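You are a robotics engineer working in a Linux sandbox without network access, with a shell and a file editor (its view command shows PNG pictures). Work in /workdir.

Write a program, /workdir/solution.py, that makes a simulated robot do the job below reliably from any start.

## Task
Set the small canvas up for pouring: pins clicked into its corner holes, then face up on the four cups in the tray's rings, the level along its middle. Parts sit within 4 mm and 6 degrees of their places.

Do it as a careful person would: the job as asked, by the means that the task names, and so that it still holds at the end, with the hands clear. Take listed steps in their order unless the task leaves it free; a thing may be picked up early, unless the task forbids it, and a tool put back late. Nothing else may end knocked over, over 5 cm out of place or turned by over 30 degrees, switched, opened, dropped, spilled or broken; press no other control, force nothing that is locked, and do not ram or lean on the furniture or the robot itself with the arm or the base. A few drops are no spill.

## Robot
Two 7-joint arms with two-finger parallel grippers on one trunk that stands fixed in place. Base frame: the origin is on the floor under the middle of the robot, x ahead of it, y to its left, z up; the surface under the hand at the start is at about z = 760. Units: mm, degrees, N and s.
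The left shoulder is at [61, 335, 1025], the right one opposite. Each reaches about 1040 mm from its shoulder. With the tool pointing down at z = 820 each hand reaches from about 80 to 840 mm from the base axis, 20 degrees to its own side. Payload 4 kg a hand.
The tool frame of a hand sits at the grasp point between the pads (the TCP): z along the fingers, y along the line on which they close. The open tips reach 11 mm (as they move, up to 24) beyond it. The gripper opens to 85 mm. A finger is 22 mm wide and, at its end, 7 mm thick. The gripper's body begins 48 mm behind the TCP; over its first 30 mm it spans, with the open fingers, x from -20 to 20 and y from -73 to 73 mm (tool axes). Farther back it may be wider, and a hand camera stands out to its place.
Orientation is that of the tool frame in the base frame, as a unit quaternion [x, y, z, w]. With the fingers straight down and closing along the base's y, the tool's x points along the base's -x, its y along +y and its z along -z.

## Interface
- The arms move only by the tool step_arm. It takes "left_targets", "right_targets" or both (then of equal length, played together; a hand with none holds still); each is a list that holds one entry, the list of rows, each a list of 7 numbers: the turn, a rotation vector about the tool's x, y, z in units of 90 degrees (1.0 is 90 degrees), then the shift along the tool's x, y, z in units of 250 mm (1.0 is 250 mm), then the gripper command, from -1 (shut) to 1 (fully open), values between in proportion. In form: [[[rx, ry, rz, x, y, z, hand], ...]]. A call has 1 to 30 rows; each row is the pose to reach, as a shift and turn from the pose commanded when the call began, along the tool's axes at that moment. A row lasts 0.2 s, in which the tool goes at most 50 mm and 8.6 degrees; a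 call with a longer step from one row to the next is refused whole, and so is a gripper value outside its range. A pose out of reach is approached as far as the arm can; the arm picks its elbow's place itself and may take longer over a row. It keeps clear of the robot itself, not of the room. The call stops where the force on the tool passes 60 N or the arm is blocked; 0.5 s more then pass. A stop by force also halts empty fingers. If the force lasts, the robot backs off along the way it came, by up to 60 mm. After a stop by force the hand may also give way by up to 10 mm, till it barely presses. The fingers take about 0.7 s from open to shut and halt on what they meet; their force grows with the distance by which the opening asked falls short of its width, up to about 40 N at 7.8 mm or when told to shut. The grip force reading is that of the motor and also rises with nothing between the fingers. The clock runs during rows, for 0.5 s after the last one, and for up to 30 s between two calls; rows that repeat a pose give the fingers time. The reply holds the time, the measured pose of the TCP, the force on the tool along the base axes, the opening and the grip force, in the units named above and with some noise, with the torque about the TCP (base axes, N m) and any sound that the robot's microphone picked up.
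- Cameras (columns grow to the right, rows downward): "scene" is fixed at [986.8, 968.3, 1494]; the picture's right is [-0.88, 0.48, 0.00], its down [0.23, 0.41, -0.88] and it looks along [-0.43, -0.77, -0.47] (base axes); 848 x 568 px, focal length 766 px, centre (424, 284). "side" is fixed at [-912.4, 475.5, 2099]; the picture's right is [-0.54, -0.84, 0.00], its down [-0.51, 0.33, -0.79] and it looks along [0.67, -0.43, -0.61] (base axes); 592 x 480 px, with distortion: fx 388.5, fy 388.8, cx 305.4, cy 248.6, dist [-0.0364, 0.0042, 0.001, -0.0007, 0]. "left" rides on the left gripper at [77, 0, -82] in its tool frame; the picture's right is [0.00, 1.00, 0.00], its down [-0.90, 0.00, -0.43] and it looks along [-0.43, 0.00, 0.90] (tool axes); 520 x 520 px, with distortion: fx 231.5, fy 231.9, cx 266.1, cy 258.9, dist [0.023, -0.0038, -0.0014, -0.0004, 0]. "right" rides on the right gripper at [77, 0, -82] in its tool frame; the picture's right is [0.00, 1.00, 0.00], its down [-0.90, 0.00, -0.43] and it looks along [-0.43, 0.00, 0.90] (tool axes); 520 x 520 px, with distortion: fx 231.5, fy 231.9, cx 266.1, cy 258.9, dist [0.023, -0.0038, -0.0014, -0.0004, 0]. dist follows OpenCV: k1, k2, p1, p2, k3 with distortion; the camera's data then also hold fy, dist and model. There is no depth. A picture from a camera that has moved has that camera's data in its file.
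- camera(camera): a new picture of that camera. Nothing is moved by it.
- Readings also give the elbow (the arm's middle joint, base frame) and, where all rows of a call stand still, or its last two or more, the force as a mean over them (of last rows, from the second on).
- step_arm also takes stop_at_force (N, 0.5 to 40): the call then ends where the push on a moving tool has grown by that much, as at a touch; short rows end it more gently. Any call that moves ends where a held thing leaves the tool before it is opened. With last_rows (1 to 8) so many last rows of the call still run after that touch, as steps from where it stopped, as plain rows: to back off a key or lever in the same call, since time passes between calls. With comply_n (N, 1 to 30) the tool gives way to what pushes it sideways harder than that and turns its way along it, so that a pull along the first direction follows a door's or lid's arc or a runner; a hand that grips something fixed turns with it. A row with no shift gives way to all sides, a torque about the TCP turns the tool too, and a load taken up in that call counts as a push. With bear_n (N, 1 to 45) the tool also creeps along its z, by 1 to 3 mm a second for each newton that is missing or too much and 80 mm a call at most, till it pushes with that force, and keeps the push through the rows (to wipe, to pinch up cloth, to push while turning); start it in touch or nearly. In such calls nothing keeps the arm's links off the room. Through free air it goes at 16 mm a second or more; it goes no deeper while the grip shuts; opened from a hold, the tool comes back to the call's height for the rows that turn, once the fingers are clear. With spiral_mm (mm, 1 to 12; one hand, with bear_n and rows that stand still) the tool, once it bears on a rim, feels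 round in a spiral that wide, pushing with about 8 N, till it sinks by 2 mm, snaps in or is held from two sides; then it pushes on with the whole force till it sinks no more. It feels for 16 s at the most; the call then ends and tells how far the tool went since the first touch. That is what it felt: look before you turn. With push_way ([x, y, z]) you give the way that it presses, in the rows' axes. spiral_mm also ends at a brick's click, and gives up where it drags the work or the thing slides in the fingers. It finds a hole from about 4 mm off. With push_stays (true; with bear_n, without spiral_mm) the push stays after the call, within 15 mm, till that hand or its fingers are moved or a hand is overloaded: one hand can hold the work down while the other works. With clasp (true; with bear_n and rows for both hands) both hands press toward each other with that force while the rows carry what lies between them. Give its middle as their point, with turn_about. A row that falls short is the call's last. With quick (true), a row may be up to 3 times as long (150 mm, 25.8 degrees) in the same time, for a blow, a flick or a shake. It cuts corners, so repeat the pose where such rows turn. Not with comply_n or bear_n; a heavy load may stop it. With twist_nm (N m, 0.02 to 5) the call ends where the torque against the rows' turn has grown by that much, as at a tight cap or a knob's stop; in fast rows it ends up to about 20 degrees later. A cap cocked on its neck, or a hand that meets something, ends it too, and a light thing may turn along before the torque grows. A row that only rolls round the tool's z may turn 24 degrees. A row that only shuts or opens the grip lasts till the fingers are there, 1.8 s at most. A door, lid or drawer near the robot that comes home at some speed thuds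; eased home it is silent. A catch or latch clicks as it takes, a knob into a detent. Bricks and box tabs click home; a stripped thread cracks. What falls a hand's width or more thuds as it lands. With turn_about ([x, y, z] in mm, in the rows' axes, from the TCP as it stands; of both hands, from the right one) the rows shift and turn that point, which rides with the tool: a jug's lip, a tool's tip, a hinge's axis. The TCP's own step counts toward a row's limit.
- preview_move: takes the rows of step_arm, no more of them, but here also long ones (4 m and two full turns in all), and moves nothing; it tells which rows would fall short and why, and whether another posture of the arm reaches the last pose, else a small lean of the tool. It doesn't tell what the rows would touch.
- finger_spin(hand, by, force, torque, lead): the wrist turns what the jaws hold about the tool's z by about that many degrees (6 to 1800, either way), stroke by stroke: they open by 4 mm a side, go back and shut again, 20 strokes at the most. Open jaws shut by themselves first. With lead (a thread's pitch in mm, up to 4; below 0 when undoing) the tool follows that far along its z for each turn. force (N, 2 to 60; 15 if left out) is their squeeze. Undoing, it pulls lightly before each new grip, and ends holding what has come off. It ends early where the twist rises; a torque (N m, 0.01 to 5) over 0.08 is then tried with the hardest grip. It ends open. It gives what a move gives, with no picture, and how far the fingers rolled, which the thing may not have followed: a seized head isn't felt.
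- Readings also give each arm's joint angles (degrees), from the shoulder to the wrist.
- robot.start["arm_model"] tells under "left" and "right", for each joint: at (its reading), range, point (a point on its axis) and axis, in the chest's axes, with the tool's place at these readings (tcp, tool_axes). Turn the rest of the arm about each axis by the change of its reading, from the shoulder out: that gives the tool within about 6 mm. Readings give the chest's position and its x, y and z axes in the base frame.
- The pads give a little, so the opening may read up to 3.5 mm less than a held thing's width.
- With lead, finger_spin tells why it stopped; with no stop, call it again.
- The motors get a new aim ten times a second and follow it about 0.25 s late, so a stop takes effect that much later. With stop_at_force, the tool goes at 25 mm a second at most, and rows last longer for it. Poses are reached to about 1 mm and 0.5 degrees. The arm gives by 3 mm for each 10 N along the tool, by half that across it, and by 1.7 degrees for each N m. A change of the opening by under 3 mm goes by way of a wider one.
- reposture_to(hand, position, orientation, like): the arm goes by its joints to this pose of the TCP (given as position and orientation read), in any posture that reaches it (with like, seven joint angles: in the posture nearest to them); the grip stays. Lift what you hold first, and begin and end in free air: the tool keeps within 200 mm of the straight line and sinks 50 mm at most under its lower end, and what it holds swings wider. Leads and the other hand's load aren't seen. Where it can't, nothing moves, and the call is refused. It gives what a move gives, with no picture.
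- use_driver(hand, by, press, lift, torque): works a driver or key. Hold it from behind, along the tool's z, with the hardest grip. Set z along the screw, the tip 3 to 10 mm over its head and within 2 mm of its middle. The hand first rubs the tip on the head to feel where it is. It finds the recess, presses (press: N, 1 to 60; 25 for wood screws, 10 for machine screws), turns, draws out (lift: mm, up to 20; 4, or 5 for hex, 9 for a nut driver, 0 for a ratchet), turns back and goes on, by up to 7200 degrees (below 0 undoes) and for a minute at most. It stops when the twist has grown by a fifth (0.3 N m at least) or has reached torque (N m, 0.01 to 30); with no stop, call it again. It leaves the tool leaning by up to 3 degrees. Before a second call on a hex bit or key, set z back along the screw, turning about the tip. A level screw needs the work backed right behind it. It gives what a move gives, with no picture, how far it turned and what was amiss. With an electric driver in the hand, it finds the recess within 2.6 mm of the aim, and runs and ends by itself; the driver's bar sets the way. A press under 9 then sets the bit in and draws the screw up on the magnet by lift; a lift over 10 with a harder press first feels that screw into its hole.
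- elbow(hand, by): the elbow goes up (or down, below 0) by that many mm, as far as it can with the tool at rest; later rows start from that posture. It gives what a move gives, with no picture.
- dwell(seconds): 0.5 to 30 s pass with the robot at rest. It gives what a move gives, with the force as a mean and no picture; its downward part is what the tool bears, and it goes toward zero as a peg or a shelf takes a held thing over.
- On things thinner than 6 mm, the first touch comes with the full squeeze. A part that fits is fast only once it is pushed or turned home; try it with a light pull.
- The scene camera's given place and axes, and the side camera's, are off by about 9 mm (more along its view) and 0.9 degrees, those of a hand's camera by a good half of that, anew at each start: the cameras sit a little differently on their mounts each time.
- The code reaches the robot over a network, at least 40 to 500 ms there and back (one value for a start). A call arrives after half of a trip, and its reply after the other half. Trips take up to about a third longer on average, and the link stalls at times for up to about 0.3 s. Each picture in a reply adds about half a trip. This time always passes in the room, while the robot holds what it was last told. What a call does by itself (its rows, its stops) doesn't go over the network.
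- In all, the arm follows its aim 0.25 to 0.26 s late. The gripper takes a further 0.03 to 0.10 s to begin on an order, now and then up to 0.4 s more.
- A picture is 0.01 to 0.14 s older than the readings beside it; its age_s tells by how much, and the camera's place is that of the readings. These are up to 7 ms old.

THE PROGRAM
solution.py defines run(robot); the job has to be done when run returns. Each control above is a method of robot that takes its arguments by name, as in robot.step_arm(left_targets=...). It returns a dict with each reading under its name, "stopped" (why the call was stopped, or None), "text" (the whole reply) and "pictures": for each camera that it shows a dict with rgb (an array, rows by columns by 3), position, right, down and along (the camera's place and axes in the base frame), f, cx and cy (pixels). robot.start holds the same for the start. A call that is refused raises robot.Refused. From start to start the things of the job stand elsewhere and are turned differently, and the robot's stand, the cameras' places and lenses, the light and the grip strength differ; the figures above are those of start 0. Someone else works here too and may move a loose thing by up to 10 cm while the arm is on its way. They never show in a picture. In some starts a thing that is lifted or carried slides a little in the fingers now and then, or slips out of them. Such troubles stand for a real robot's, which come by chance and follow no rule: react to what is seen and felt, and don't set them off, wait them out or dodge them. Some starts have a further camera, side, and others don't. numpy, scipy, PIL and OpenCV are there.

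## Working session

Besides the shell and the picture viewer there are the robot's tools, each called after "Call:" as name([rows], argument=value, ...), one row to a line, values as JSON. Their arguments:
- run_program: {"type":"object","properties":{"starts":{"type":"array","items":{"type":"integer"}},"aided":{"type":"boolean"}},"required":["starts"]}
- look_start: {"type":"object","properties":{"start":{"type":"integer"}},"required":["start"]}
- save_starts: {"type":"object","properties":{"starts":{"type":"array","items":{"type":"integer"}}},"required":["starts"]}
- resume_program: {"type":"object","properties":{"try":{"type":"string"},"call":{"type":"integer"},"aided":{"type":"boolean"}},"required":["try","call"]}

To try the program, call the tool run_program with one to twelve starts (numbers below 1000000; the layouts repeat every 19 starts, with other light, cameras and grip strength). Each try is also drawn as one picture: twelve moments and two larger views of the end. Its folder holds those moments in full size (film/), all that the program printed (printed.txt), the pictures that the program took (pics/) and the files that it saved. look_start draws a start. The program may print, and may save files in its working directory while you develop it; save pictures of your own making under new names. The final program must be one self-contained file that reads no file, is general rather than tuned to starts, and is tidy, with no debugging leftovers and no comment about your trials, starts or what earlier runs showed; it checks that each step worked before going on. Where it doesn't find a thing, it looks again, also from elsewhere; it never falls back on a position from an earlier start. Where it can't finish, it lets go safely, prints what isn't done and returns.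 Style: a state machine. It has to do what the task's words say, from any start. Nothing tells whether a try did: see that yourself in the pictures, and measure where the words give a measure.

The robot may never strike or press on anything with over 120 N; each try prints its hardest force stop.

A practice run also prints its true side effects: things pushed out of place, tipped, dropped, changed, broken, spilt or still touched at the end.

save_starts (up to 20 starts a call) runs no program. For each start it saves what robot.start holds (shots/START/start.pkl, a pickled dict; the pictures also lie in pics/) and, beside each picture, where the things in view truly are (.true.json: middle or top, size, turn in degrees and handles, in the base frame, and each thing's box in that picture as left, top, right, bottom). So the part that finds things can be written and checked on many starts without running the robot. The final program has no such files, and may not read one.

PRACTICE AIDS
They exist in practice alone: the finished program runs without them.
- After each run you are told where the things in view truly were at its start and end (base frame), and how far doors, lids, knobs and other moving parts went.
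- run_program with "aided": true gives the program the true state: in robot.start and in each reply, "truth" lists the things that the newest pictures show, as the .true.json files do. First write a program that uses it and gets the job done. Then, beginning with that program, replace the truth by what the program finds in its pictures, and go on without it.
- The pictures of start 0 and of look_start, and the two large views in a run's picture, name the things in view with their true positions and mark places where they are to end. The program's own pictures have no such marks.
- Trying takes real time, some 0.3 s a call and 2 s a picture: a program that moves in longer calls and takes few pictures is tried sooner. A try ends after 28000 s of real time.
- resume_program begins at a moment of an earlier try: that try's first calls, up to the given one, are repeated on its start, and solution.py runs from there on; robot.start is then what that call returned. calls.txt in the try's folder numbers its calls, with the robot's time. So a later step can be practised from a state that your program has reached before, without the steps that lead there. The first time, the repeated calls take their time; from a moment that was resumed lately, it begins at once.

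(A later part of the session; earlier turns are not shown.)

```bash
cd /workdir && cat src/d_view.py src/e_fit.py
```

```text
# ---------------------------------------------------------------- pictures

CAMERA_PLACE = np.array([77.0, 0.0, -81.0])
CAMERA_AXES = Rotation.from_matrix(np.array([[0, 1, 0], [-0.9026, 0, -0.4304], [-0.4304, 0, 0.9026]]).T).as_matrix()


def sample(image, pixels):
    pixels = np.asarray(pixels)
    return ndimage.map_coordinates(image, [pixels[..., 1], pixels[..., 0]], order=1, mode="nearest")


def ramp(values, zero, one):
    return np.clip((values - zero) / (one - zero), 0, 1)


def peak_offset(left, middle, right):
    """Where a parabola through three evenly spaced values has its top."""
    return np.clip(0.5 * (left - right) / np.minimum(left - 2 * middle + right, -1e-6), -1, 1)


class View:
    """One picture of a hand camera. `mount` holds that camera's six corrections and is shared."""

    def __init__(self, picture, tcp, mount, opening):
        self.rgb = np.asarray(picture["rgb"])
        axes = np.array([picture["right"], picture["down"], picture["along"]], float).T
        self.tool = Pose(tcp, Rotation.from_matrix(axes).as_matrix() @ CAMERA_AXES.T)
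        self.mount = mount
        self.focal = np.array([picture["f"], picture.get("fy", picture["f"])], float)
        self.centre = np.array([picture["cx"], picture["cy"]], float)
        self.dist = np.array(picture.get("dist", np.zeros(5)), float)
        self.size = np.array(self.rgb.shape[1::-1])
        self.tone, self.colour = lru_cache(self._tone), lru_cache(self._colour)
        self.open_sight, finger = np.ones(self.rgb.shape[:2], np.float32), finger_points(opening)
        for part in (finger, finger * [1, -1, 1], grid([-20, 20], [-45, 45], [-46, -80])):
            self.hide(self.tool.out(part))

    @property
    def eye(self):
        return self.tool @ Pose(CAMERA_PLACE, CAMERA_AXES).nudged(self.mount)

    def project(self, points):
        c = self.eye.into(points)
        depth = np.maximum(c[..., 2], 1.0)
        x, y = np.clip(c[..., 0] / depth, -1.8, 1.8), np.clip(c[..., 1] / depth, -1.8, 1.8)
        k1, k2, p1, p2, k3 = self.dist
        r2 = x * x + y * y
        radial = 1 + r2 * (k1 + r2 * (k2 + r2 * k3))
        u = x * radial + 2 * p1 * x * y + p2 * (r2 + 2 * x * x)
        v = y * radial + 2 * p2 * x * y + p1 * (r2 + 2 * y * y)
        return np.stack([u, v], -1) * self.focal + self.centre

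    def rays(self, pixels):
        """Lines of sight in the base frame."""
        if len(pixels) == 0:
            return np.zeros((0, 3))
        xy = cv2.undistortPoints(((pixels - self.centre) / self.focal)[:, None], np.eye(3), self.dist)[:, 0]
        return unit(np.c_[xy, np.ones(len(xy))]) @ self.eye.R.T

    def inside(self, pixels, border=3):
        return ((pixels >= border) & (pixels < self.size - 1 - border)).all(-1)

    def sees(self, pixels):
        """Which pixels lie in the picture and are not hidden."""
        return self.inside(pixels) & (sample(self.open_sight, pixels) > 0.9)

    def hide(self, corners):
        """From now on, don't heed the part of the picture that a convex body covers."""
        hull = cv2.convexHull(np.round(self.project(corners)).astype(np.int32))
        cv2.fillConvexPoly(self.open_sight, hull, 0.0)
        cv2.polylines(self.open_sight, [hull], True, 0.0, 5)

    @cached_property
    def planes(self):
        return cv2.GaussianBlur(self.rgb.astype(np.float32), (0, 0), 0.7).transpose(2, 0, 1).copy()

    @property
    def tints(self):
        """Warmth (how far red leads over blue), and hue from 0 (red) to 1 (yellow)."""
        r, g, b = self.planes
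        return (r - b) / (r + 20), (g - b) / np.maximum(r - b, 1)

    def _tone(self, name):
        """A grey picture in which things of one colour stand out bright."""
        r, g, b = self.planes
        return {"white": lambda: np.minimum(r, b), "any": lambda: np.minimum(r, b), "dark": lambda: -g,
                "warm": lambda: r - b, "wood": lambda: -b, "blue": lambda: -r, "red": lambda: r - g,
                "yellow": lambda: 200 * (g - b) / (g + b + 60)}[name]()

    def _colour(self, name):
        """From 0 to 1, how surely each pixel has that colour."""
        warmth, hue = self.tints
        r, g, b = self.planes
        return {"orange": lambda: ramp(warmth, 0.1, 0.3) * ramp(hue, 0.05, 0.12) * ramp(hue, 0.62, 0.5),
                "wood": lambda: ramp(warmth, 0.1, 0.3) * ramp(hue, 0.3, 0.45) * ramp(warmth, 0.7, 0.6),
                "yellow": lambda: ramp(warmth, 0.22, 0.36) * ramp(hue, 0.62, 0.72) * ramp(warmth + hue, 1.1, 1.25),
                "green": lambda: ramp((g - b) / (g + 20), 0.3, 0.45) * ramp((g - r) / (g + 20), 0.0, 0.08),
                "blue": lambda: ramp(warmth, -0.12, -0.25),
                "red": lambda: ramp((r - g) / (r + 20), 0.26, 0.4) * ramp(warmth, 0.2, 0.3) * ramp(hue, 0.18, 0.1),
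                }[name]()

    @cached_property
    def red_outline(self):
        """Pixels on the rims of red things, moved to where the red falls off most steeply."""
        mask = (self.colour("red") > 0.5).astype(np.uint8)
        contours = cv2.findContours(mask, cv2.RETR_EXTERNAL, cv2.CHAIN_APPROX_NONE)[0]
        points = np.vstack([np.zeros((0, 2))] + [c[:, 0] for c in contours if len(c) > 14])
        points = points[self.inside(points, 4)]
        soft = cv2.GaussianBlur(mask.astype(np.float32), (0, 0), 1.2)
        normals = -unit(np.stack([sample(g, points) for g in np.gradient(soft)[::-1]], -1))
        steps = np.arange(-3.0, 3.6, 0.5)
        values = sample(self.tone("red"), points[:, None] + steps[:, None] * normals[:, None])
        fall = values[:, :-2] - values[:, 2:]
        best = fall[:, 1:-1].argmax(1) + 1
        left, middle, right = (fall[np.arange(len(best)), best + i] for i in (-1, 0, 1))
        shift = steps[best + 1] + 0.5 * peak_offset(left, middle, right)
        return (points + shift[:, None] * normals)[(middle >= np.maximum(left, right)) & (middle > 6)]


class Chart:
    """Pictures laid onto one level plane and seen from above."""

    CELL = 2.5

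    def __init__(self, views, z, centre=(620, 0), half=(340, 660)):
        xs, ys = (np.arange(c - h, c + h, self.CELL) for c, h in zip(centre, half))
        self.places = grid(xs, ys, [z]).reshape(len(xs), len(ys), 3)
        self.views = views
        self.pixels = [view.project(self.places).astype(np.float32) for view in views]
        self.seen = [view.sees(pixels) for view, pixels in zip(views, self.pixels)]

    def layers(self, picture_of):
        return [cv2.remap(picture_of(view), pixels, None, cv2.INTER_LINEAR)
                for view, pixels in zip(self.views, self.pixels)]

    def mean(self, layers):
        total = np.sum([layer * seen for layer, seen in zip(layers, self.seen)], 0)
        return (total / np.maximum(np.sum(self.seen, 0), 1)).astype(np.float32)

    def colour(self, name):
        return self.mean(self.layers(lambda view: view.colour(name)))

    def peaks(self, image, least):
        """Places where the image is brightest in its neighbourhood, the brightest first."""
        tops = (image == ndimage.maximum_filter(image, 9)) & (image > least)
        return self.places[tops][np.argsort(-image[tops])]

    def stencil(self, radius):
        steps = np.arange(-(radius // self.CELL), radius // self.CELL + 1) * self.CELL
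        return grid(steps, steps, [0]).reshape(len(steps), len(steps), 3)

    def match(self, image, pattern, radius, yaws, may_lie=None):
        """Where and how turned the image is bright on a pattern's first area and dark on its second."""
        stencil, best = self.stencil(radius), (-np.inf, Pose())
        barred = np.where(may_lie(self.places), 0, -np.inf) if may_lie else 0
        for yaw in yaws:
            own = np.abs(stencil @ rot_z(yaw))
            bright, dark = pattern(own[..., 0], own[..., 1])
            kernel = (bright / bright.sum() - dark / dark.sum()).astype(np.float32)
            score = cv2.filter2D(image, -1, kernel, borderType=cv2.BORDER_CONSTANT) + barred
            cell = np.unravel_index(score.argmax(), score.shape)
            if score[cell] > best[0]:
                best = float(score[cell]), Pose(self.places[cell], rot_z(yaw))
        return best


# ---------------------------------------------------------------- fitting shapes to pictures

# A shape is a function of the eye's place in the shape's frame. It lists the edges in sight as
# (tone, edge), where an edge holds points, their tangents and points on the tone's bright side.
# With the tone "any", either side may be the bright one.

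def circle(centre, radius, count, outward=True):
    ring = heading(np.arange(count) * 360 / count)
    return np.array([centre + radius * ring, np.cross(UP, ring), centre + (radius - 2 * outward + 1) * ring])


def line(a, b, bright, spacing=6.0):
    a, b = np.array(a, float), np.array(b, float)
    count = max(2, int(np.linalg.norm(b - a) / spacing))
    points = a + np.linspace(0.5, count - 0.5, count)[:, None] / count * (b - a)
    return np.array([points, 0 * points + unit(b - a), points + unit(bright)])


def rectangle(half_x, half_y, z, spacing=6.0, outward=True):
    corners = np.array([[1, 1, 1], [-1, 1, 1], [-1, -1, 1], [1, -1, 1]]) * [half_x, half_y, z]
    return np.hstack([line(a, b, np.cross(UP, b - a) * (2 * outward - 1), spacing)
                      for a, b in zip(corners, np.roll(corners, -1, 0))])


def box_outline(half, eye, spacing=6.0, ends=True):
    """The edges of a box that border its faces in sight; without `ends` its x faces don't count."""
    half, edges = np.array(half, float), []
    for i, j, k in ((0, 1, 2), (1, 2, 0), (2, 0, 1)):
        for sj, sk in ((1, 1), (1, -1), (-1, 1), (-1, -1)):
            facing = [sign * eye[axis] > half[axis] and (ends or axis > 0) for axis, sign in ((j, sj), (k, sk))]
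            if facing[0] != facing[1]:
                along, sides = np.eye(3)[i] * half[i], (np.eye(3)[j] * sj, np.eye(3)[k] * sk)
                middle = (sides[0] + sides[1]) * half
                edges.append(line(middle - along, middle + along, -sides[int(facing[0])], spacing))
    return np.hstack(edges) if edges else np.zeros((3, 0, 3))


def trace(view, shape, pose, reach):
    """Look up to `reach` pixels across each edge. Gives the points, normals, pixels found and their weights."""
    found = []
    steps = np.arange(-reach - 1, reach + 1.1, 0.5)
    for tone, (points, tangents, bright) in shape(pose.into(view.eye.p)):
        pixels, ahead, inner = (view.project(pose.out(p)) for p in (points, points + 0.5 * tangents, bright))
        normals = unit(ahead - pixels)[:, ::-1] * [1, -1]
        normals *= np.where((normals * (pixels - inner)).sum(1, keepdims=True) < 0, -1, 1)
        seen = view.sees(pixels - 2 * normals) & view.sees(pixels + 2 * normals)
        points, pixels, normals = points[seen], pixels[seen], normals[seen]
        values = sample(view.tone(tone), pixels[:, None] + steps[:, None] * normals[:, None])
        fall = values[:, :-2] - values[:, 2:]
        fall = np.abs(fall) if tone == "any" else fall
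        inner_fall = fall[:, 1:-1]
        peaks = np.where((inner_fall >= fall[:, :-2]) & (inner_fall >= fall[:, 2:]), np.maximum(inner_fall, 0), 0)
        best = (np.sqrt(peaks) * np.exp(-0.6 * (steps[2:-2] / reach) ** 2)).argmax(1)
        index = np.arange(len(best))
        shift = steps[best + 2] + 0.5 * peak_offset(*(fall[index, best + i] for i in range(3)))
        found.append((points, normals, pixels + shift[:, None] * normals, ramp(peaks[index, best], 3, 12)))
    return [np.concatenate(part) for part in zip(*found)]


def fit(shape, guess, views, slack, reaches=(8, 4, 2, 2), mount=None):
    """The pose near the guess that lays the shape's edges on those in the pictures, and the share of them that hold.

    `slack` tells how far the guess may be off, in mm and degrees along its own axes.
    A camera's `mount` that is given is corrected too.
    """
    slack = np.concatenate([slack, [] if mount is None else [6, 6, 6, 0.7, 0.7, 0.7]])
    free = np.flatnonzero(slack)

    def posed(x):
        change = np.zeros(len(slack))
        change[free] = x * slack[free]
        if mount is not None:
            mount[:] = change[6:]
        return guess.nudged(change[:6])

    def misses(x):
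        pose = posed(x)
        return np.concatenate([((view.project(pose.out(points)) - pixels) * normals).sum(1)
                               for view, (points, normals, pixels, _) in zip(views, traces)])

    x = np.zeros(len(free))
    if mount is not None:
        x[-6:] = mount / slack[-6:]
    for reach in reaches:
        traces = [trace(view, shape, posed(x), reach) for view in views]
        weights = np.concatenate([[]] + [t[3] for t in traces])
        if len(weights) < 12:
            return guess, 0.0
        x = robust_solve(lambda x: misses(x) * weights, x, reach / 5)
    return posed(x), float(np.mean((np.abs(misses(x)) < 0.9) * weights))


def best_of(fits):
    """Of several (pose, merit) pairs, the one with the most merit."""
    return max(fits, key=lambda pair: pair[1], default=(None, 0.0))


def refit(shape, guess, views, slack, good=0.85):
    """Fit with an ever wider search, until the shape holds well."""
    fits = []
    for reaches in ((2.5, 2), (5, 3, 2), (9, 5, 3, 2), (16, 9, 5, 3, 2)):
        fits.append(fit(shape, guess, views, slack, reaches))
        if fits[-1][1] >= good:
            break
    return best_of(fits)


def robust_solve(residuals, x, scale, rounds=8):
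    """Least squares that gives little heed to residuals beyond `scale`; x is expected within about 1 of zero."""
    for _ in range(rounds):
        now = residuals(x)
        slopes = np.array([(residuals(x + 1e-3 * e) - now) / 1e-3 for e in np.eye(len(x))]).T
        change = np.zeros(len(x))
        for _ in range(6):
            heed = slopes.T / (1 + ((now + slopes @ change) / scale) ** 2)
            change = -np.linalg.solve(heed @ slopes + np.eye(len(x)), heed @ now + x)
        x = x + change
        if np.abs(slopes @ change).max() < 0.05:
            break
    return x
```

```bash
cd /workdir && cat src/f_things.py src/i_scene.py
```

```text
# ---------------------------------------------------------------- the things of the job

# Each thing has its frame at its middle, x along its length and z up as it normally stands.
CORNERS = grid([-85.5, 85.5], [-60, 60], [0])          # of the tray's rings and of the canvas's holes
BOARD, TRAY, CORK = np.array([380, 165, 4.0]), np.array([140, 112.5, 8.0]), np.array([95, 20, 8.0])
CANVAS, LEVEL = np.array([101.5, 76, 9.0]), np.array([75, 9, 15.0])
BAR, BORDER = 32.0, 8.0                                # widths of the canvas's frame and of the cloth on its back
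FLOOR_Z, RING_Z, RING_RADIUS = 772.0, 774.3, 32.6      # the tray's floor and its rings
CUP_HALF, CUP_TOP, CUP_RIM, CUP_TAPER = 25.5, 20.5, 29.0, 0.15
SEAT_Z = FLOOR_Z + 47.7                                # the sunken bottoms of the cups in the rings
CUP_ON_SIDE = rot_y(99.5)
FLAT = np.array([10, 10, 0, 0, 0, 5])                  # the slack of a thing that lies flat at a known height


def within(x, y, half, margin=0.0):
    return (x < half[0] + margin) & (y < half[1] + margin)


def same_way(thing, before):
    """The pose of a thing that looks the same both ways round, with its x as near as can be to that of another pose."""
    turned = before is not None and thing.R[:, 0] @ before.R[:, 0] < 0
    return thing @ Pose(R=rot_z(180)) if turned else thing


def tray_shape(eye):
    """The four rings, which are oval in section."""
    core, tangents, _ = np.hstack([circle(centre + (RING_Z - BOARD_Z - TRAY[2]) * UP, RING_RADIUS, 36)
                                   for centre in CORNERS])
    across = unit(np.cross(tangents, core - eye)) * [1.95, 1.95, 3.2]
    return [("warm", np.hstack([[core + side * across, tangents, core] for side in (1, -1)]))]


def board_shape(eye):
    return [("blue", box_outline(BOARD, eye, 12))]


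def cork_shape(eye):
    return [("warm", box_outline(CORK, eye))]


def canvas_back_shape(eye):
    """The canvas with its z out of the back: the wood's border and the holes."""
    holes = [circle(corner + CANVAS[2] * UP, 2.3, 8) for corner in CORNERS]
    return [("wood", rectangle(CANVAS[0] - BORDER, CANVAS[1] - BORDER, CANVAS[2], 5)), ("dark", np.hstack(holes))]


def corner_shape(corner):
    """The part of the canvas's back round one of its holes."""
    return lambda eye: [(tone, edge[:, np.linalg.norm(edge[0] - CORNERS[corner], axis=1) < 50])
                        for tone, edge in canvas_back_shape(eye)]


def canvas_face_shape(eye):
    return [("white", box_outline(CANVAS, eye))]


def cup_shape(eye):
    rim = circle((1 - CUP_HALF) * UP, CUP_RIM, 48)
    wall_in_sight = ((eye - rim[0]) * (rim[0] - rim[2] + CUP_TAPER * UP)).sum(1) > 0
    return [("white", np.hstack([circle(CUP_HALF * UP, CUP_TOP, 40), rim[:, wall_in_sight]]))]


def tipped_cup_shape(eye):
    """The whole outline of a cup, against a ground that may be darker or lighter."""
    ends = [circle(z * UP, radius, 40) for z, radius in ((CUP_HALF, CUP_TOP), (1 - CUP_HALF, CUP_RIM))]
    facing = ((eye - ends[0][0]) * (ends[0][0] - ends[0][2] + CUP_TAPER * UP)).sum(1)
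    edges = [end[:, (facing > 0) != (sign * eye[2] > CUP_HALF)] for end, sign in zip(ends, (1, -1))]
    spread = (CUP_TOP - CUP_TAPER * (eye[2] - CUP_HALF)) / max(np.hypot(*eye[:2]), 1.0)
    for sign in (1, -1) if abs(spread) < 1 else ():
        side = heading(azimuth(eye) + sign * np.degrees(np.arccos(spread)))
        top = CUP_TOP * side + CUP_HALF * UP
        edges.append(line(top, top + 47 * (CUP_TAPER * side - UP), -side, 3.5))
    return [("any", np.hstack(edges))]


def level_shape(eye):
    edge = box_outline(LEVEL - [5, 0.6, 0.6], eye, 3.5, ends=False)
    return [("yellow", edge[:, (np.abs(edge[0, :, 0]) > 24) | (edge[0, :, 2] < 0)])]


def find_tray(views):
    def rings(x, y):
        off = np.abs(np.hypot(x - CORNERS[-1, 0], y - CORNERS[-1, 1]) - RING_RADIUS)
        return off < 4, (off > 8) & (off < 14)

    chart = Chart(views, RING_Z, half=(300, 400))
    score, guess = chart.match(chart.colour("orange"), rings, 155, range(0, 180, 3))
    return guess.raised(BOARD_Z + TRAY[2] - RING_Z) if score > 0.08 else None


def find_board(views):
    def rim(x, y):
        return within(x, y, BOARD) & ~within(x, y, BOARD, -20), within(x, y, BOARD, 20) & ~within(x, y, BOARD)

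    chart = Chart(views, BOARD_Z)
    score, guess = chart.match(chart.colour("blue"), rim, 440, range(70, 111, 2))
    return fit(board_shape, guess.raised(-BOARD[2]), views, FLAT)[0] if score > 0.3 else None


def fit_loose(shape, guess, views):
    """Fit a thing that may lie askew on top of others."""
    rough, _ = fit(shape, guess, views, [12, 12, 15, 12, 12, 6], (14, 9, 5, 3))
    return refit(shape, rough, views, [6, 6, 8, 5, 5, 3])


def shape_of_canvas(canvas):
    return canvas_back_shape if face_down(canvas) else canvas_face_shape


def face_down(canvas):
    return canvas is not None and canvas.R[2, 2] > 0


def canvas_fits(views, may_lie, before):
    """Ever less likely ways for the canvas to lie: as before; face down, flat or askew; face up, at any height."""
    def frame(x, y):
        wood = within(x, y, CANVAS, -BORDER - 1) & ~within(x, y, CANVAS, -BAR + 1)
        cloth = within(x, y, CANVAS, 2) & ~within(x, y, CANVAS, -BORDER + 1) | within(x, y, CANVAS, -BAR - 10)
        return wood, cloth

    def face(x, y):
        return within(x, y, CANVAS, -4) & ~within(x, y, CANVAS, -40), within(x, y, CANVAS, 22) & ~within(x, y, CANVAS, 4)

    if before is not None:
        pose, share = fit(shape_of_canvas(before), before, views, [3, 3, 1, 1, 1, 2], (3, 2))
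        yield pose, share - 0.1
    for lift in (0, 12, 40):
        chart = Chart(views, BOARD_Z + 2 * CANVAS[2] + lift)
        score, top = chart.match(chart.colour("wood"), frame, 132, range(0, 180, 4), may_lie)
        guess = top.raised(-CANVAS[2])
        if score > 0.25 and lift == 0:
            yield fit(canvas_back_shape, guess, views, [8, 8, 0.3, 0.3, 0.3, 4])
        elif score > 0.25:
            yield fit_loose(canvas_back_shape, guess, views)
    for support in (SEAT_Z, BOARD_Z + 8, BOARD_Z + 30):
        chart = Chart(views, support + 2 * PIN_HALF + 2 * CANVAS[2])
        white = chart.mean(chart.layers(lambda view: view.tone("white")))
        score, top = chart.match(white, face, 160, range(0, 180, 4), may_lie)
        if score > 30:
            yield fit_loose(canvas_face_shape, Pose(top.p - CANVAS[2] * UP, hand_down(top.yaw)), views)


def find_canvas(views, may_lie, before):
    fits = []
    for pose, share in canvas_fits(views, may_lie, before):
        if may_lie(pose.p) and pose.p[2] > TABLE_Z + 5:
            fits.append((pose, share))
            if share > 0.62:
                break
    pose, share = best_of(fits)
    return same_way(pose, before) if share > 0.52 else None


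def find_cork(views, may_lie, canvas):
    def bar(x, y):
        return within(x, y, CORK), within(x, y, CORK, 15) & ~within(x, y, CORK, 4)

    chart = Chart(views, BOARD_Z + 2 * CORK[2])
    wood = chart.colour("wood")
    if canvas is not None:
        wood[within(*np.abs(canvas.into(chart.places))[..., :2].transpose(2, 0, 1), CANVAS)] = 0
    score, guess = chart.match(wood, bar, 120, range(0, 180, 4), may_lie)
    return fit(cork_shape, guess.raised(-CORK[2]), views, FLAT)[0] if score > 0.5 else None


def upright(thing):
    return thing.R[2, 2] > 0.7


def shape_of_cup(cup):
    return cup_shape if upright(cup) else tipped_cup_shape


def fit_cup(guess, views):
    return refit(shape_of_cup(guess), guess, views, [4, 4, 3, 8, 8, 0])


def round_things(views, z, radius, blur, bright):
    """A chart, and how surely a round thing is at each place of it; without `bright`, it may also be darker than its ground."""
    chart, power = Chart(views, z), 1 if bright else 2
    slopes = [np.tensordot([-1, -1j], np.gradient(layer), 1) for layer in chart.layers(lambda view: view.tone("white"))]
    slopes = [(slope / (np.abs(slope) + 8)) ** power for slope in slopes]
    stencil = chart.stencil(radius + 2.5 * blur)
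    ring = np.exp(-((np.linalg.norm(stencil, axis=-1) - radius) / blur) ** 2)
    kernel = (unit(stencil) @ [1, 1j, 0]) ** power * ring / ring.sum()
    return chart, sum(cv2.filter2D(chart.mean([part(slope) for slope in slopes]), -1, part(kernel).astype(np.float32))
                      for part in (np.real, np.imag))


def find_cups(views, may_lie, count):
    """Up to so many cups: those that stand upside down, and if they are too few, those that lie on their sides."""
    def is_new(places):
        return np.all([may_lie(places)] + [np.linalg.norm((places - cup.p)[..., :2], axis=-1) > 40 for cup in cups], 0)

    def keep(fits, least):
        for cup, share in sorted(fits, key=lambda pair: -pair[1]):
            if share > least and is_new(cup.p) and len(cups) < count:
                cups.append(cup)

    def fit_tipped(place):
        near = [view for view in views if view.sees(view.project(place[None]))[0]]
        starts = (Pose(place, rot_z(yaw) @ CUP_ON_SIDE) for yaw in range(0, 360, 45))
        rough = best_of(fit(tipped_cup_shape, start, near, [12, 12, 12, 20, 20, 0], (12, 7, 4, 2)) for start in starts)
        return fit_cup(rough[0], near) if len(near) > 1 else (rough[0], 0.0)

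    cups = []
    chart, score = round_things(views, BOARD_Z + 2 * CUP_HALF - 2, CUP_TOP, 3, True)
    keep((fit_cup(Pose(place).raised(-CUP_HALF), views) for place in chart.peaks(score * is_new(chart.places), 0.27)[:9]), 0.5)
    if len(cups) < count:
        chart, score = round_things(views, BOARD_Z + CUP_HALF, 27, 4, False)
        keep(map(fit_tipped, chart.peaks(score * is_new(chart.places), 0.04)[:14]), 0.52)
    return cups


def find_level(views, may_lie, support, centre=(620, 0), **area):
    """The level, upright or on its side, and its merit. `support` gives the height of the surface under a place."""
    def bar(x, y):
        return within(x, y, [70, 11]), within(x, y, [90, 36]) & ~within(x, y, [76, 24])

    chart = Chart(views, support(np.array([*centre, 0])) + LEVEL[2], centre, **area)
    score, guess = chart.match(chart.colour("yellow"), bar, 100, range(0, 180, 4), may_lie)
    vial, fits = grid(range(-16, 17, 4), [0], [9]), []
    for half, roll in ((LEVEL[2], 0), (LEVEL[1], 90), (LEVEL[1], -90)) if score > 0.22 else ():
        start = guess.nudged([0, 0, support(guess.p) + half - guess.p[2], roll, 0, 0])
        slack = [8, 6, 0.7, 0.3, 1.5, 2] if roll == 0 else [8, 0.7, 6, 0.3, 2, 1.5]
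        pose, share = fit(level_shape, start, views, slack, (12, 6, 3, 2))
        if share < 0.5:
            askew, askew_share = fit_loose(level_shape, start, views)
            pose, share = best_of([(pose, share), (askew, askew_share - 0.15)])
        greens = [sample(view.colour("green"), view.project(pose.out(vial))).mean() for view in views]
        fits.append((pose, share + np.mean(sorted(greens)[-2:])))
    return best_of(fits)


# ---------------------------------------------------------------- what is known of the table

def sits(thing, place, distance=3.0, angle=3.0):
    """Whether a thing that looks the same both ways round is at a place."""
    return (thing is not None and np.linalg.norm(thing.p - place.p) < distance
            and abs(wrap(thing.yaw - place.yaw, 180)) < angle and angle_between(thing.R[:, 2], place.R[:, 2]) < angle + 1)


class Scene:
    """Where the things were last seen. The canvas's z points out of its back."""

    def __init__(self):
        self.tray = self.board = self.cork = self.canvas = self.level = None
        self.pins, self.cups = [], []       # the loose pins, and all cups
        self.filled = set()                 # corners of the canvas in which a pin stands
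        self.hovering = []                  # the room taken by a hand that waits with the canvas

    @property
    def bench(self):
        """The middle of the board's top, with x pointing away from the robot."""
        return self.board @ Pose(BOARD[2] * UP, rot_z(-90))

    def surroundings(self):
        """The zones off the board in which the table's other things stand."""
        card = self.bench @ Pose([3, 439, 0], rot_z(27))
        zones = [(self.bench, 215, 600, -600, 520, 850), (self.bench, 235, 600, -600, 520, 895),
                 (self.bench, 110, 240, -640, -510, 875),
                 (card, 0, 220, 0, 450, 825), (card, 40, 220, 0, 450, 895), (card, 85, 220, 0, 450, 1010)]
        return [Block(frame.out([(x0 + x1) / 2, (y0 + y1) / 2, 0]), frame.yaw, [(x1 - x0) / 2, (y1 - y0) / 2], top)
                for frame, x0, x1, y0, y1, top in zones]

    def hole(self, corner):
        return self.canvas.out(CORNERS[corner] + CANVAS[2] * UP)

    def ring(self, corner):
        return self.tray.out(CORNERS[corner] + (FLOOR_Z - BOARD_Z - TRAY[2]) * UP)

    def cup_in(self, corner):
        """The cup that stands properly in that ring, if any."""
        place = self.ring(corner) + CUP_HALF * UP
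        return next((cup for cup in self.cups
                     if np.linalg.norm(cup.p - place) < 3 and angle_between(cup.R[:, 2], UP) < 3.5), None)

    def loose_cups(self):
        placed = [self.cup_in(corner) for corner in range(4)]
        return [cup for cup in self.cups if cup not in placed]

    def cups_stand(self):
        return all(self.cup_in(corner) for corner in range(4))

    def hidden_rings(self):
        """The rings over which the canvas lies."""
        return [corner for corner in range(4) if self.canvas is not None
                and within(*np.abs(self.canvas.into(self.ring(corner))[:2]), CANVAS, CUP_TOP)]

    def canvas_rests_on_cups(self):
        return self.cups_stand() and sits(self.canvas, self.canvas_place(), 15, 8)

    def canvas_place(self):
        """Where the canvas belongs: face up, its pins on the cups."""
        return Pose([*self.tray.p[:2], SEAT_Z + 2 * PIN_HALF + CANVAS[2]], hand_down(self.tray.yaw))

    def level_place(self):
        """Along the canvas's middle, which ought to be the tray's too; what is between them is split."""
        middle = (self.canvas.p + self.tray.p)[:2] / 2
        return Pose([*middle, self.canvas.p[2] + CANVAS[2] + LEVEL[2]], rot_z(self.canvas.yaw))

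    def blocks(self, *without):
        """Everything that a hand must keep clear of."""
        if self.board is None:
            return [Block([600, 0], 0, [500, 900], 900)]

        def wanted(things):
            return [thing for thing in things if thing is not None and not any(thing is other for other in without)]

        def box(thing, half, **more):
            return Block(thing.p, thing.yaw, np.abs(rot_z(-thing.yaw) @ thing.R)[:2] @ half,
                         thing.p[2] + np.abs(thing.R[2]) @ half, **more)

        blocks = [box(self.board, BOARD), box(self.tray, TRAY, wall=7), Block(self.tray.p, self.tray.yaw, TRAY[:2], FLOOR_Z)]
        blocks += [Block(self.ring(corner), 0, [0, 0], RING_Z + 3.5, RING_RADIUS + 2, 4) for corner in range(4)]
        blocks += [box(cork, CORK) for cork in wanted([self.cork])] + [box(level, LEVEL) for level in wanted([self.level])]
        blocks += [pin_block(pin) for pin in wanted(self.pins)]
        unseen = [Pose(self.ring(corner) + CUP_HALF * UP) for corner in self.hidden_rings() if not self.cup_in(corner)]
        for cup in wanted(self.cups) + unseen:
            tilt = np.hypot(*cup.R[:2, 2])
            blocks += [Block(cup.out([0, 0, z]), 0, [0, 0], cup.out([0, 0, z + 9])[2] + radius * tilt, radius)
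                       for z, radius in ((-17, 30), (0, 27), (17, 24))]
        for canvas in wanted([self.canvas]):
            blocks.append(box(canvas, CANVAS, wall=BAR if face_down(canvas) else None))
            blocks += [Block(self.hole(corner), 0, [0, 0], self.hole(corner)[2] + 2 * PIN_HALF, PIN_RADIUS)
                       for corner in self.filled if face_down(canvas)]
        return blocks + self.hovering + self.surroundings()

    def support(self, point):
        """The height of table, board or tray under a point."""
        if within(*np.abs(self.tray.into(point)[:2]), TRAY):
            return FLOOR_Z
        return BOARD_Z if within(*np.abs(self.board.into(point)[:2]), BOARD) else TABLE_Z

    def free_places(self, near, room, least):
        """Places on board or tray that have that much room round them, or the least that will do; near ones first."""
        places = self.bench.out(grid(np.arange(-120, 121, 20), np.arange(-340, 341, 20), [0]))
        places[:, 2] = [self.support(place) for place in places]
        standing = [block for block in self.blocks() if block.frame.p[2] > FLOOR_Z + 1]
        free = np.min([block.across(places) for block in standing], 0)
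        if self.canvas is not None:
            free[within(*np.abs(self.canvas.into(places))[:, :2].T, CANVAS)] = -1
        order = np.argsort(0.03 * np.linalg.norm(places - near, axis=1) - np.minimum(free, room))
        return [places[i] for i in order if free[i] >= least]

    def is_work_area(self, places, margin=12):
        """Whether places lie on or near the board, away from the table's other things."""
        own = self.bench.into(places)
        return np.all([own[..., 0] > margin - 272, np.abs(own[..., 1]) < 652 - margin]
                      + [block.across(places) > margin for block in self.surroundings()], 0)

    def may_hold_canvas(self, places):
        return self.is_work_area(places, 40)

    def may_hold_loose_pin(self, places):
        """Red things count as loose pins only in the work area, and not at the canvas's holes."""
        return np.all([self.is_work_area(places)] + [np.linalg.norm((places - self.hole(corner))[..., :2], axis=-1) > 26
                                                     for corner in self.filled], 0)
```

```bash
cd /workdir && sed -n 1,380p src/k_job.py
```

```text
# ---------------------------------------------------------------- the job

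class State(Enum):
    SURVEY = auto()
    CHOOSE = auto()
    PICK_PIN = auto()
    TURN_PIN = auto()
    SEAT_PIN = auto()
    PRESS_PIN = auto()
    PICK_CUP = auto()
    STAND_CUP = auto()
    PLACE_CUP = auto()
    LIFT_CANVAS = auto()
    PASS_CANVAS = auto()
    LAY_CANVAS = auto()
    REGRIP_CANVAS = auto()
    PICK_LEVEL = auto()
    LEAVE_LEVEL = auto()
    STAND_LEVEL = auto()
    LAY_LEVEL = auto()
    CHECK = auto()
    RECOVER = auto()
    FINISH = auto()
    GIVE_UP = auto()
    DONE = auto()


def first(options, failure):
    option = next(iter(options), None)
    if option is None:
        raise Setback(failure)
    return option


def require(condition, failure):
    if not condition:
        raise Setback(failure)


class Job:
    """The state machine. Each state is a method of the same name that returns the next state."""

    MOST_SETBACKS, MOST_VISITS = 12, 24

    def __init__(self, robot):
        self.rig = Rig(robot)
        self.left, self.right = self.arms = Arm(self.rig, "left"), Arm(self.rig, "right")
        self.scene = Scene()
        self.state = State.SURVEY
        self.clicked = set()                # corners whose pin is known to be home
        self.setbacks, self.visits = 0, Counter()

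    def advance(self):
        self.visits[self.state] += 1
        if self.state is not State.CHOOSE and self.visits[self.state] > self.MOST_VISITS:
            self.state = State.GIVE_UP
        try:
            self.state = getattr(self, self.state.name.lower())()
        except Setback as setback:
            self.setbacks, self.scene.hovering = self.setbacks + 1, []
            print(f"{self.state.name}: {setback}")
            self.state = State.RECOVER if self.setbacks < self.MOST_SETBACKS else State.GIVE_UP

    # ------------------------------------------------------------ looking round

    def look_round(self):
        """Pictures of the whole table, each time from slightly different places."""
        scene, views = self.scene, []
        shift = 35 * (self.setbacks % 3 > 0) * heading(137.0 * self.setbacks)
        for arm in self.arms:
            self.park(arm)
        for arm in self.arms:
            if arm.held != "canvas":
                for x, y, lean in ((480, 380, 5), (630, 380, 8), (630, 130, 8), (480, 130, 5)):
                    arm.travel(Pose([x, y * arm.sign, 1060] + shift, hand_down(0, lean)), scene.blocks(), rest=2)
                    views.append(arm.look())
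                    for holder in self.arms:
                        if holder.held:
                            views[-1].hide((holder.pose @ holder.hold).out(LOADS[holder.held]))
                self.park(arm)
        return views

    def look_at_tray(self, distance, count):
        """Closer pictures of the tray, if a hand is free to take them."""
        scene = self.scene
        blocks = scene.blocks() + [Block(scene.tray.p, 0, [200, 500], 860)]
        return [view for arm in self.free_arms()[:1] for view in arm.inspect(scene.tray.p, distance, blocks, count)]

    def survey(self):
        scene, views = self.scene, self.look_round()
        if scene.tray is None:
            self.calibrate(find_tray(views))
        scene.board = scene.board or find_board(views)
        require(scene.board, "the board isn't in sight")
        if self.holder("canvas"):
            views += self.look_at_tray(280, 2)
        else:
            scene.canvas = find_canvas(views, scene.may_hold_canvas, scene.canvas)
            require(scene.canvas, "the canvas isn't in sight")
            scene.cork = find_cork(views, scene.is_work_area, scene.canvas)
            scene.level = None if self.holder("level") else self.search_level(views)
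        if not scene.hidden_rings():
            tray = find_tray(views)
            require(tray, "the tray isn't in sight")
            scene.tray = fit(tray_shape, same_way(tray, scene.tray), views, FLAT, (5, 3, 2))[0]
        if not scene.canvas_rests_on_cups():
            scene.cups = self.search_cups(views)
        if face_down(scene.canvas):
            scene.filled = {corner for corner in range(4) if pin_in_hole(views, scene.hole(corner))}
            self.clicked &= scene.filled
            scene.pins = find_pins(views, scene.may_hold_loose_pin)
        return State.CHOOSE

    def calibrate(self, tray):
        """Find how each hand camera sits on its mount, from pictures of the tray's rings."""
        require(tray, "the tray isn't in sight")
        blocks = [Block(tray.p, 0, [230, 900], 825), Block(tray.p + [420, 0, 0], 0, [240, 900], 895)]
        for arm in self.arms:
            views = arm.inspect(tray.p, 230, blocks, 5, spin=0.5)
            arm.travel(arm.home, blocks)
            arm.mount[:] = 0
            tray, share = fit(tray_shape, tray, views, [10, 10, 0.2, 0, 0, 4], (14, 8, 4, 2, 2), arm.mount)
            require(share > 0.8, f"the {arm.side} camera's pictures of the tray don't agree")
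        self.scene.tray = tray

    def choose(self):
        """The next step, from what is known of the table and the hands."""
        scene = self.scene
        if self.holder("pin"):
            return State.TURN_PIN
        if self.holder("cup"):
            return State.STAND_CUP
        if self.holder("level"):
            return State.LEAVE_LEVEL
        if self.holds_bar():
            return State.PASS_CANVAS
        if face_down(scene.canvas) and len(self.clicked) < 4:
            return State.PRESS_PIN if scene.filled - self.clicked else State.PICK_PIN
        if not scene.cups_stand() and not scene.hidden_rings():
            return State.PICK_CUP
        if self.holder("canvas"):
            return State.LAY_CANVAS
        if face_down(scene.canvas):
            return State.LIFT_CANVAS
        if not scene.cups_stand() or not sits(scene.canvas, scene.canvas_place(), self.tolerance(State.REGRIP_CANVAS)):
            return State.REGRIP_CANVAS
        if not sits(scene.level, scene.level_place(), self.tolerance(State.LAY_LEVEL)):
            return State.PICK_LEVEL
        return State.FINISH

    def tolerance(self, state):
        """How far off its place a thing may be left: well within what the task allows, but more with each try."""
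        return min(2.3 + 0.3 * self.visits[state], 3.8)

    def recover(self):
        """Draw the hands back from whatever they were at."""
        if self.left.held == self.right.held == "canvas" and self.right.holds():
            self.left.held = None
        for arm in self.arms:
            if not arm.holds():
                arm.held = None
                if arm.opening < arm.width + 8:
                    arm.set_fingers(min(OPEN, max(arm.width, arm.grasp_width) + 14))
                if arm.pose.R[2, 2] > -0.4:
                    arm.move(arm.pose.back(50), Arm.SLOW)
            if arm.pose.p[2] < 920 or arm.pose.R[2, 2] < -0.4 and arm.pose.p[2] < 1000:
                arm.rise(50)
        return State.PASS_CANVAS if self.holds_bar() else State.SURVEY

    def finish(self):
        for arm in self.arms:
            self.park(arm)
        print("The canvas is set up for pouring.")
        return State.DONE

    def give_up(self):
        """Put down what the hands hold, take them away, and tell what is missing."""
        scene = self.scene
        for arm in self.arms:
            try:
                if arm.holds():
                    self.put_down(arm)
                arm.rise(max(0.0, arm.home.p[2] - arm.pose.p[2]))
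            except Setback as setback:
                print(f"While letting go: {setback}")
        cups_stand = scene.tray is not None and scene.cups_stand()
        canvas_sits = cups_stand and sits(scene.canvas, scene.canvas_place())
        steps = {"pins in the canvas": len(self.clicked) == 4, "cups in the rings": cups_stand,
                 "canvas on the cups": canvas_sits,
                 "level on the canvas": canvas_sits and sits(scene.level, scene.level_place())}
        print("Not done:", ", ".join(step for step, done in steps.items() if not done) or "parking the hands")
        return State.DONE

    # ------------------------------------------------------------ taking and leaving

    def take(self, arm, grip, name, still_there):
        """Come down on a thing, look once more, and shut the fingers on it."""
        arm.opening = grip.opening
        arm.travel(grip.tool.raised(45), self.scene.blocks(), then=[grip.tool], rest=2)
        require(still_there(arm.look()), f"the {name} has moved")
        require(arm.lower(grip.tool.raised(14), 5) < 4, f"something is in the way to the {name}")
        arm.settle(grip.tool.raised(14))
        require(arm.lower(grip.tool, 4) < 3, f"the fingers don't get round the {name}")
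        arm.settle(grip.tool, 1.0)
        self.shut(arm, name, grip, Pose((grip.tool @ grip.hold).p, arm.pose.R @ grip.hold.R))

    def shut(self, arm, name, grip, thing):
        """Shut the fingers on a thing; they draw it to their middle."""
        arm.set_fingers(max(0.0, grip.width - grip.squeeze))
        require(abs(arm.width - grip.width + 1) < grip.play and arm.width > arm.opening + 2, f"the fingers missed the {name}")
        arm.held, arm.hold, arm.grasp_width = name, arm.pose.inv() @ thing, arm.width
        arm.hold.p[1] = grip.hold.p[1]

    def placing(self, arm, pose, opening, yaws=range(0, 360, 15), least=0.3):
        """The tool pose that brings the held thing to a pose with the least turning."""
        options = [replace(grip, merit=-0.05 * arm.pose.gap(grip.tool)[1])
                   for grip in placings(arm.hold, pose, opening, yaws)]
        grips = clear_grips(arm, options, self.scene.blocks(), least, lift=35)
        return first(grips, f"the {arm.held} can't be brought to its place").tool

    def set_down(self, arm, place, force, tolerance):
        """Bring the held thing to a pose from above, until it bears on what is under it. Tells how high it stays."""
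        home = place @ arm.hold.inv()
        arm.move(home.raised(11), Arm.SLOW)
        arm.settle(home.raised(10))
        for tries_left in (3, 2, 1, 0):
            arm.lower(home.raised(-3), force)
            if np.linalg.norm((arm.pose.p - home.p)[:2]) < tolerance or not tries_left:
                return arm.pose.p[2] - home.p[2]
            arm.move(home.shifted([0, 0, max(arm.pose.p[2] - home.p[2], 0) + 6]), Arm.SLOW)

    def release(self, arm, opening, rise=45):
        """Open the fingers and take them away: a level hand goes back first."""
        arm.held = None
        arm.set_fingers(opening)
        if arm.pose.R[2, 2] > -0.4:
            arm.move(arm.pose.back(50), Arm.SLOW)
        arm.rise(rise)

    def put_down(self, arm):
        """Set the held thing down flat on the freest place in reach. Gives its pose there."""
        thing = arm.pose @ arm.hold
        top = max([*thing.R.T, *-thing.R.T], key=lambda axis: axis[2])
        tool = Pose(R=align(top, UP) @ arm.pose.R)
        tool.p = -(tool @ arm.hold).p * [1, 1, 0] - tool.out(arm.skin())[:, 2].min() * UP
        poses = (tool.shifted(place) for place in self.scene.free_places(thing.p, 80, 0))
        pose = first((pose for pose in poses if reach_ease(arm, pose) > 0), f"there is no place for the {arm.held}")
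        arm.travel(pose.raised(40), self.scene.blocks(), then=[pose])
        arm.lower(pose.raised(-3), 2)
        thing = arm.pose @ arm.hold
        self.release(arm, min(OPEN, arm.width + 18))
        return thing

    def holder(self, name):
        return next((arm for arm in self.arms if arm.held == name), None)

    def holds_bar(self):
        """Whether the left hand holds the canvas from above."""
        return self.left.held == "canvas" and abs(self.left.hold.R[2, 2]) > 0.7

    def free_arms(self):
        return [arm for arm in (self.right, self.left) if not arm.held]

    def other(self, arm):
        return self.right if arm is self.left else self.left

    def park(self, arm):
        """Take a hand out of the way; what it holds stays over the table, and the canvas level."""
        scene = self.scene
        if arm.held == "canvas":
            scene.hovering, laying = [], self.laying(arm, arm.hold)
            require(laying, "the tray is out of reach")
            place = laying @ arm.hold
            waits = (Pose(place.p + [0, arm.sign * aside, height], rot_z(arm.sign * swing) @ place.R) @ arm.hold.inv()
                     for aside, swing, height in product((290, 240, 190), (0, 30, 60), (30, 60, 90)))
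            wait = first((wait for wait in waits if arm.kin.plan([wait, laying])[0] > 0
                          and clearance(scene.blocks(), wait.out(arm.skin())) > 15), "the canvas has no place to wait")
            if arm.pose.gap(wait)[0] > 10:
                arm.travel(wait, scene.blocks(), then=[laying], margin=12)
            scene.hovering = [arm.room_taken()]
        elif arm.pose.gap(arm.home)[0] > 30:
            arm.travel(arm.home.shifted([130 * bool(arm.held), 0, 0]), scene.blocks())

    def look_at_load(self, arm, views, shape, slack, good):
        """Measure how far the held thing has slid between the pads. Tells whether it was seen well enough."""
        thing, share = refit(shape, arm.pose @ arm.hold, views, slack, good + 0.25)
        if share > good:
            arm.hold = arm.pose.inv() @ thing
        return share > good

    # ------------------------------------------------------------ pins

    def look_at_pin(self, pin):
        scene = self.scene
        views = self.left.inspect(pin.p, 185, scene.blocks(), 3)
        near = find_pins(views, scene.may_hold_loose_pin, centre=pin.p[:2], half=(55, 55))
        scene.pins = near + [other for other in scene.pins if np.abs(other.p - pin.p).max() > 50
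                             and all(other.gap(new)[0] > 12 for new in near)]
        return first(sorted(near, key=lambda new: new.gap(pin)[0]), "the pin is no longer where it was seen")

    def slanting_grip(self, pin):
        """A grip with which the pin can go straight into a hole."""
        return next(clear_grips(self.left, pin_grips(pin, (45, 35, 55)), self.scene.blocks(pin)), None)

    def steep_grip(self, pin):
        """Any grip with which the pin can be laid down better."""
        across = list(pin_grips(pin, (0, 20, -20, -45), (7, 4.5, 3), (0, 13, -13), (0, 8, -8)))
        lengthwise, blocks = list(pin_end_grips(pin)), self.scene.blocks(pin)
        return next((replace(grip, play=6.5) for least in (1.2, 0.3) for grips in (across, lengthwise)
                     for grip in clear_grips(self.left, grips, blocks, least)), None)

    def pick_pin(self):
        scene, arm = self.scene, self.left

        def handiness(pin):
            slanting = self.slanting_grip(pin)
            grip = slanting or self.steep_grip(pin)
            return grip.merit + 20 * bool(slanting) if grip else -np.inf

        def still_there(view):
            seen, merit = PinOutlines([view], pin.p).fit(pin, [2, 2, 0.3, 0, 1, 4], (1.0, 0.5))
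            return merit > 0.3 and seen.gap(pin)[0] < 3

        require(scene.pins, "no loose pin is in sight")
        pin = self.look_at_pin(max(scene.pins, key=handiness))
        grip = self.slanting_grip(pin)
        direct = grip is not None and grip.merit > 10
        if not direct:
            grip = self.steep_grip(pin)
            require(grip, "the fingers have no room round the pin")
        self.take(arm, grip, "pin", still_there)
        scene.pins.remove(pin)
        arm.rise(30)
        return State.SEAT_PIN if direct else State.TURN_PIN

    def look_at_canvas(self):
        scene = self.scene
        views = self.left.inspect(scene.canvas.p, 235, scene.blocks(), 2, (-12, 0, 12, 25))
        canvas, share = refit(canvas_back_shape, scene.canvas, views, [6, 6, 0.3, 0.3, 0.3, 3], 0.75)
        require(share > 0.55, "the canvas is no longer where it was seen")
        scene.canvas = canvas
        return views

    def turn_pin(self):
        """Lay the held pin on a free place, pointing so that a slanting grip can take it."""
        scene, arm = self.scene, self.left
        blocks, opening = scene.blocks(), max(30, arm.width + 12)

        def layings():
            for place in scene.free_places(arm.pose.p, 47, 22):
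                for yaw in (180, 225, 135, 270, 90):
                    pin = pin_pose(place + (PIN_RADIUS + 0.6) * UP, heading(yaw))
                    swings = [pin_pose(pin.p, heading(yaw + by)) for by in (-15, 15)]
                    if all(next(clear_grips(arm, pin_grips(swung, (45,), (7,)), blocks), None) for swung in swings):
                        yield from ((pin, grip) for grip in clear_grips(arm, placings(arm.hold, pin, opening, [0]), blocks))

        pin, laying = first(layings(), "there is no free place for the pin")
        arm.travel(laying.tool.raised(25), blocks, then=[laying.tool], rest=2)
        self.look_at_load(arm, [arm.look()], held_pin_shape, [1, 0.3, 0.5, 0, 0, 0], 0.6)
        arm.lower((pin @ arm.hold.inv()).raised(-1.5), 2)
        self.release(arm, opening)
        scene.pins.append(pin)
        return State.CHOOSE

    def seat_pin(self):
        scene, arm = self.scene, self.left
        corner = max(set(range(4)) - scene.filled, key=lambda i: np.linalg.norm(scene.hole(i) - arm.kin.shoulder))
        self.look_at_canvas()
        home = self.placing(arm, pin_pose(scene.hole(corner) + PIN_HALF * UP, -UP), 30, least=-4)
        upright = home.R @ arm.hold.R
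        arm.travel(home.shifted(34 * UP - 42 * heading(azimuth(home.R[:, 2]))), scene.blocks(), then=[home], rest=2)
        view = arm.look()
        self.look_at_load(arm, [view], held_pin_shape, [0.5, 1.5, 2, 0, 4, 6], 0.6)
        scene.canvas, share = fit(corner_shape(corner), scene.canvas, [view], [1, 1, 0, 0, 0, 0.1], (4, 2))
        require(share > 0.35, "the canvas has moved")
        home = Pose(scene.hole(corner) + PIN_HALF * UP, upright) @ arm.hold.inv()
        arm.move(home.raised(32), Arm.CARRY, rest=0)
        needle = PIN_TIP - PIN_HALF
        arm.move(home.raised(needle + 4), Arm.SLOW)
        arm.settle(home.raised(needle + 2.5), 0.5)
```

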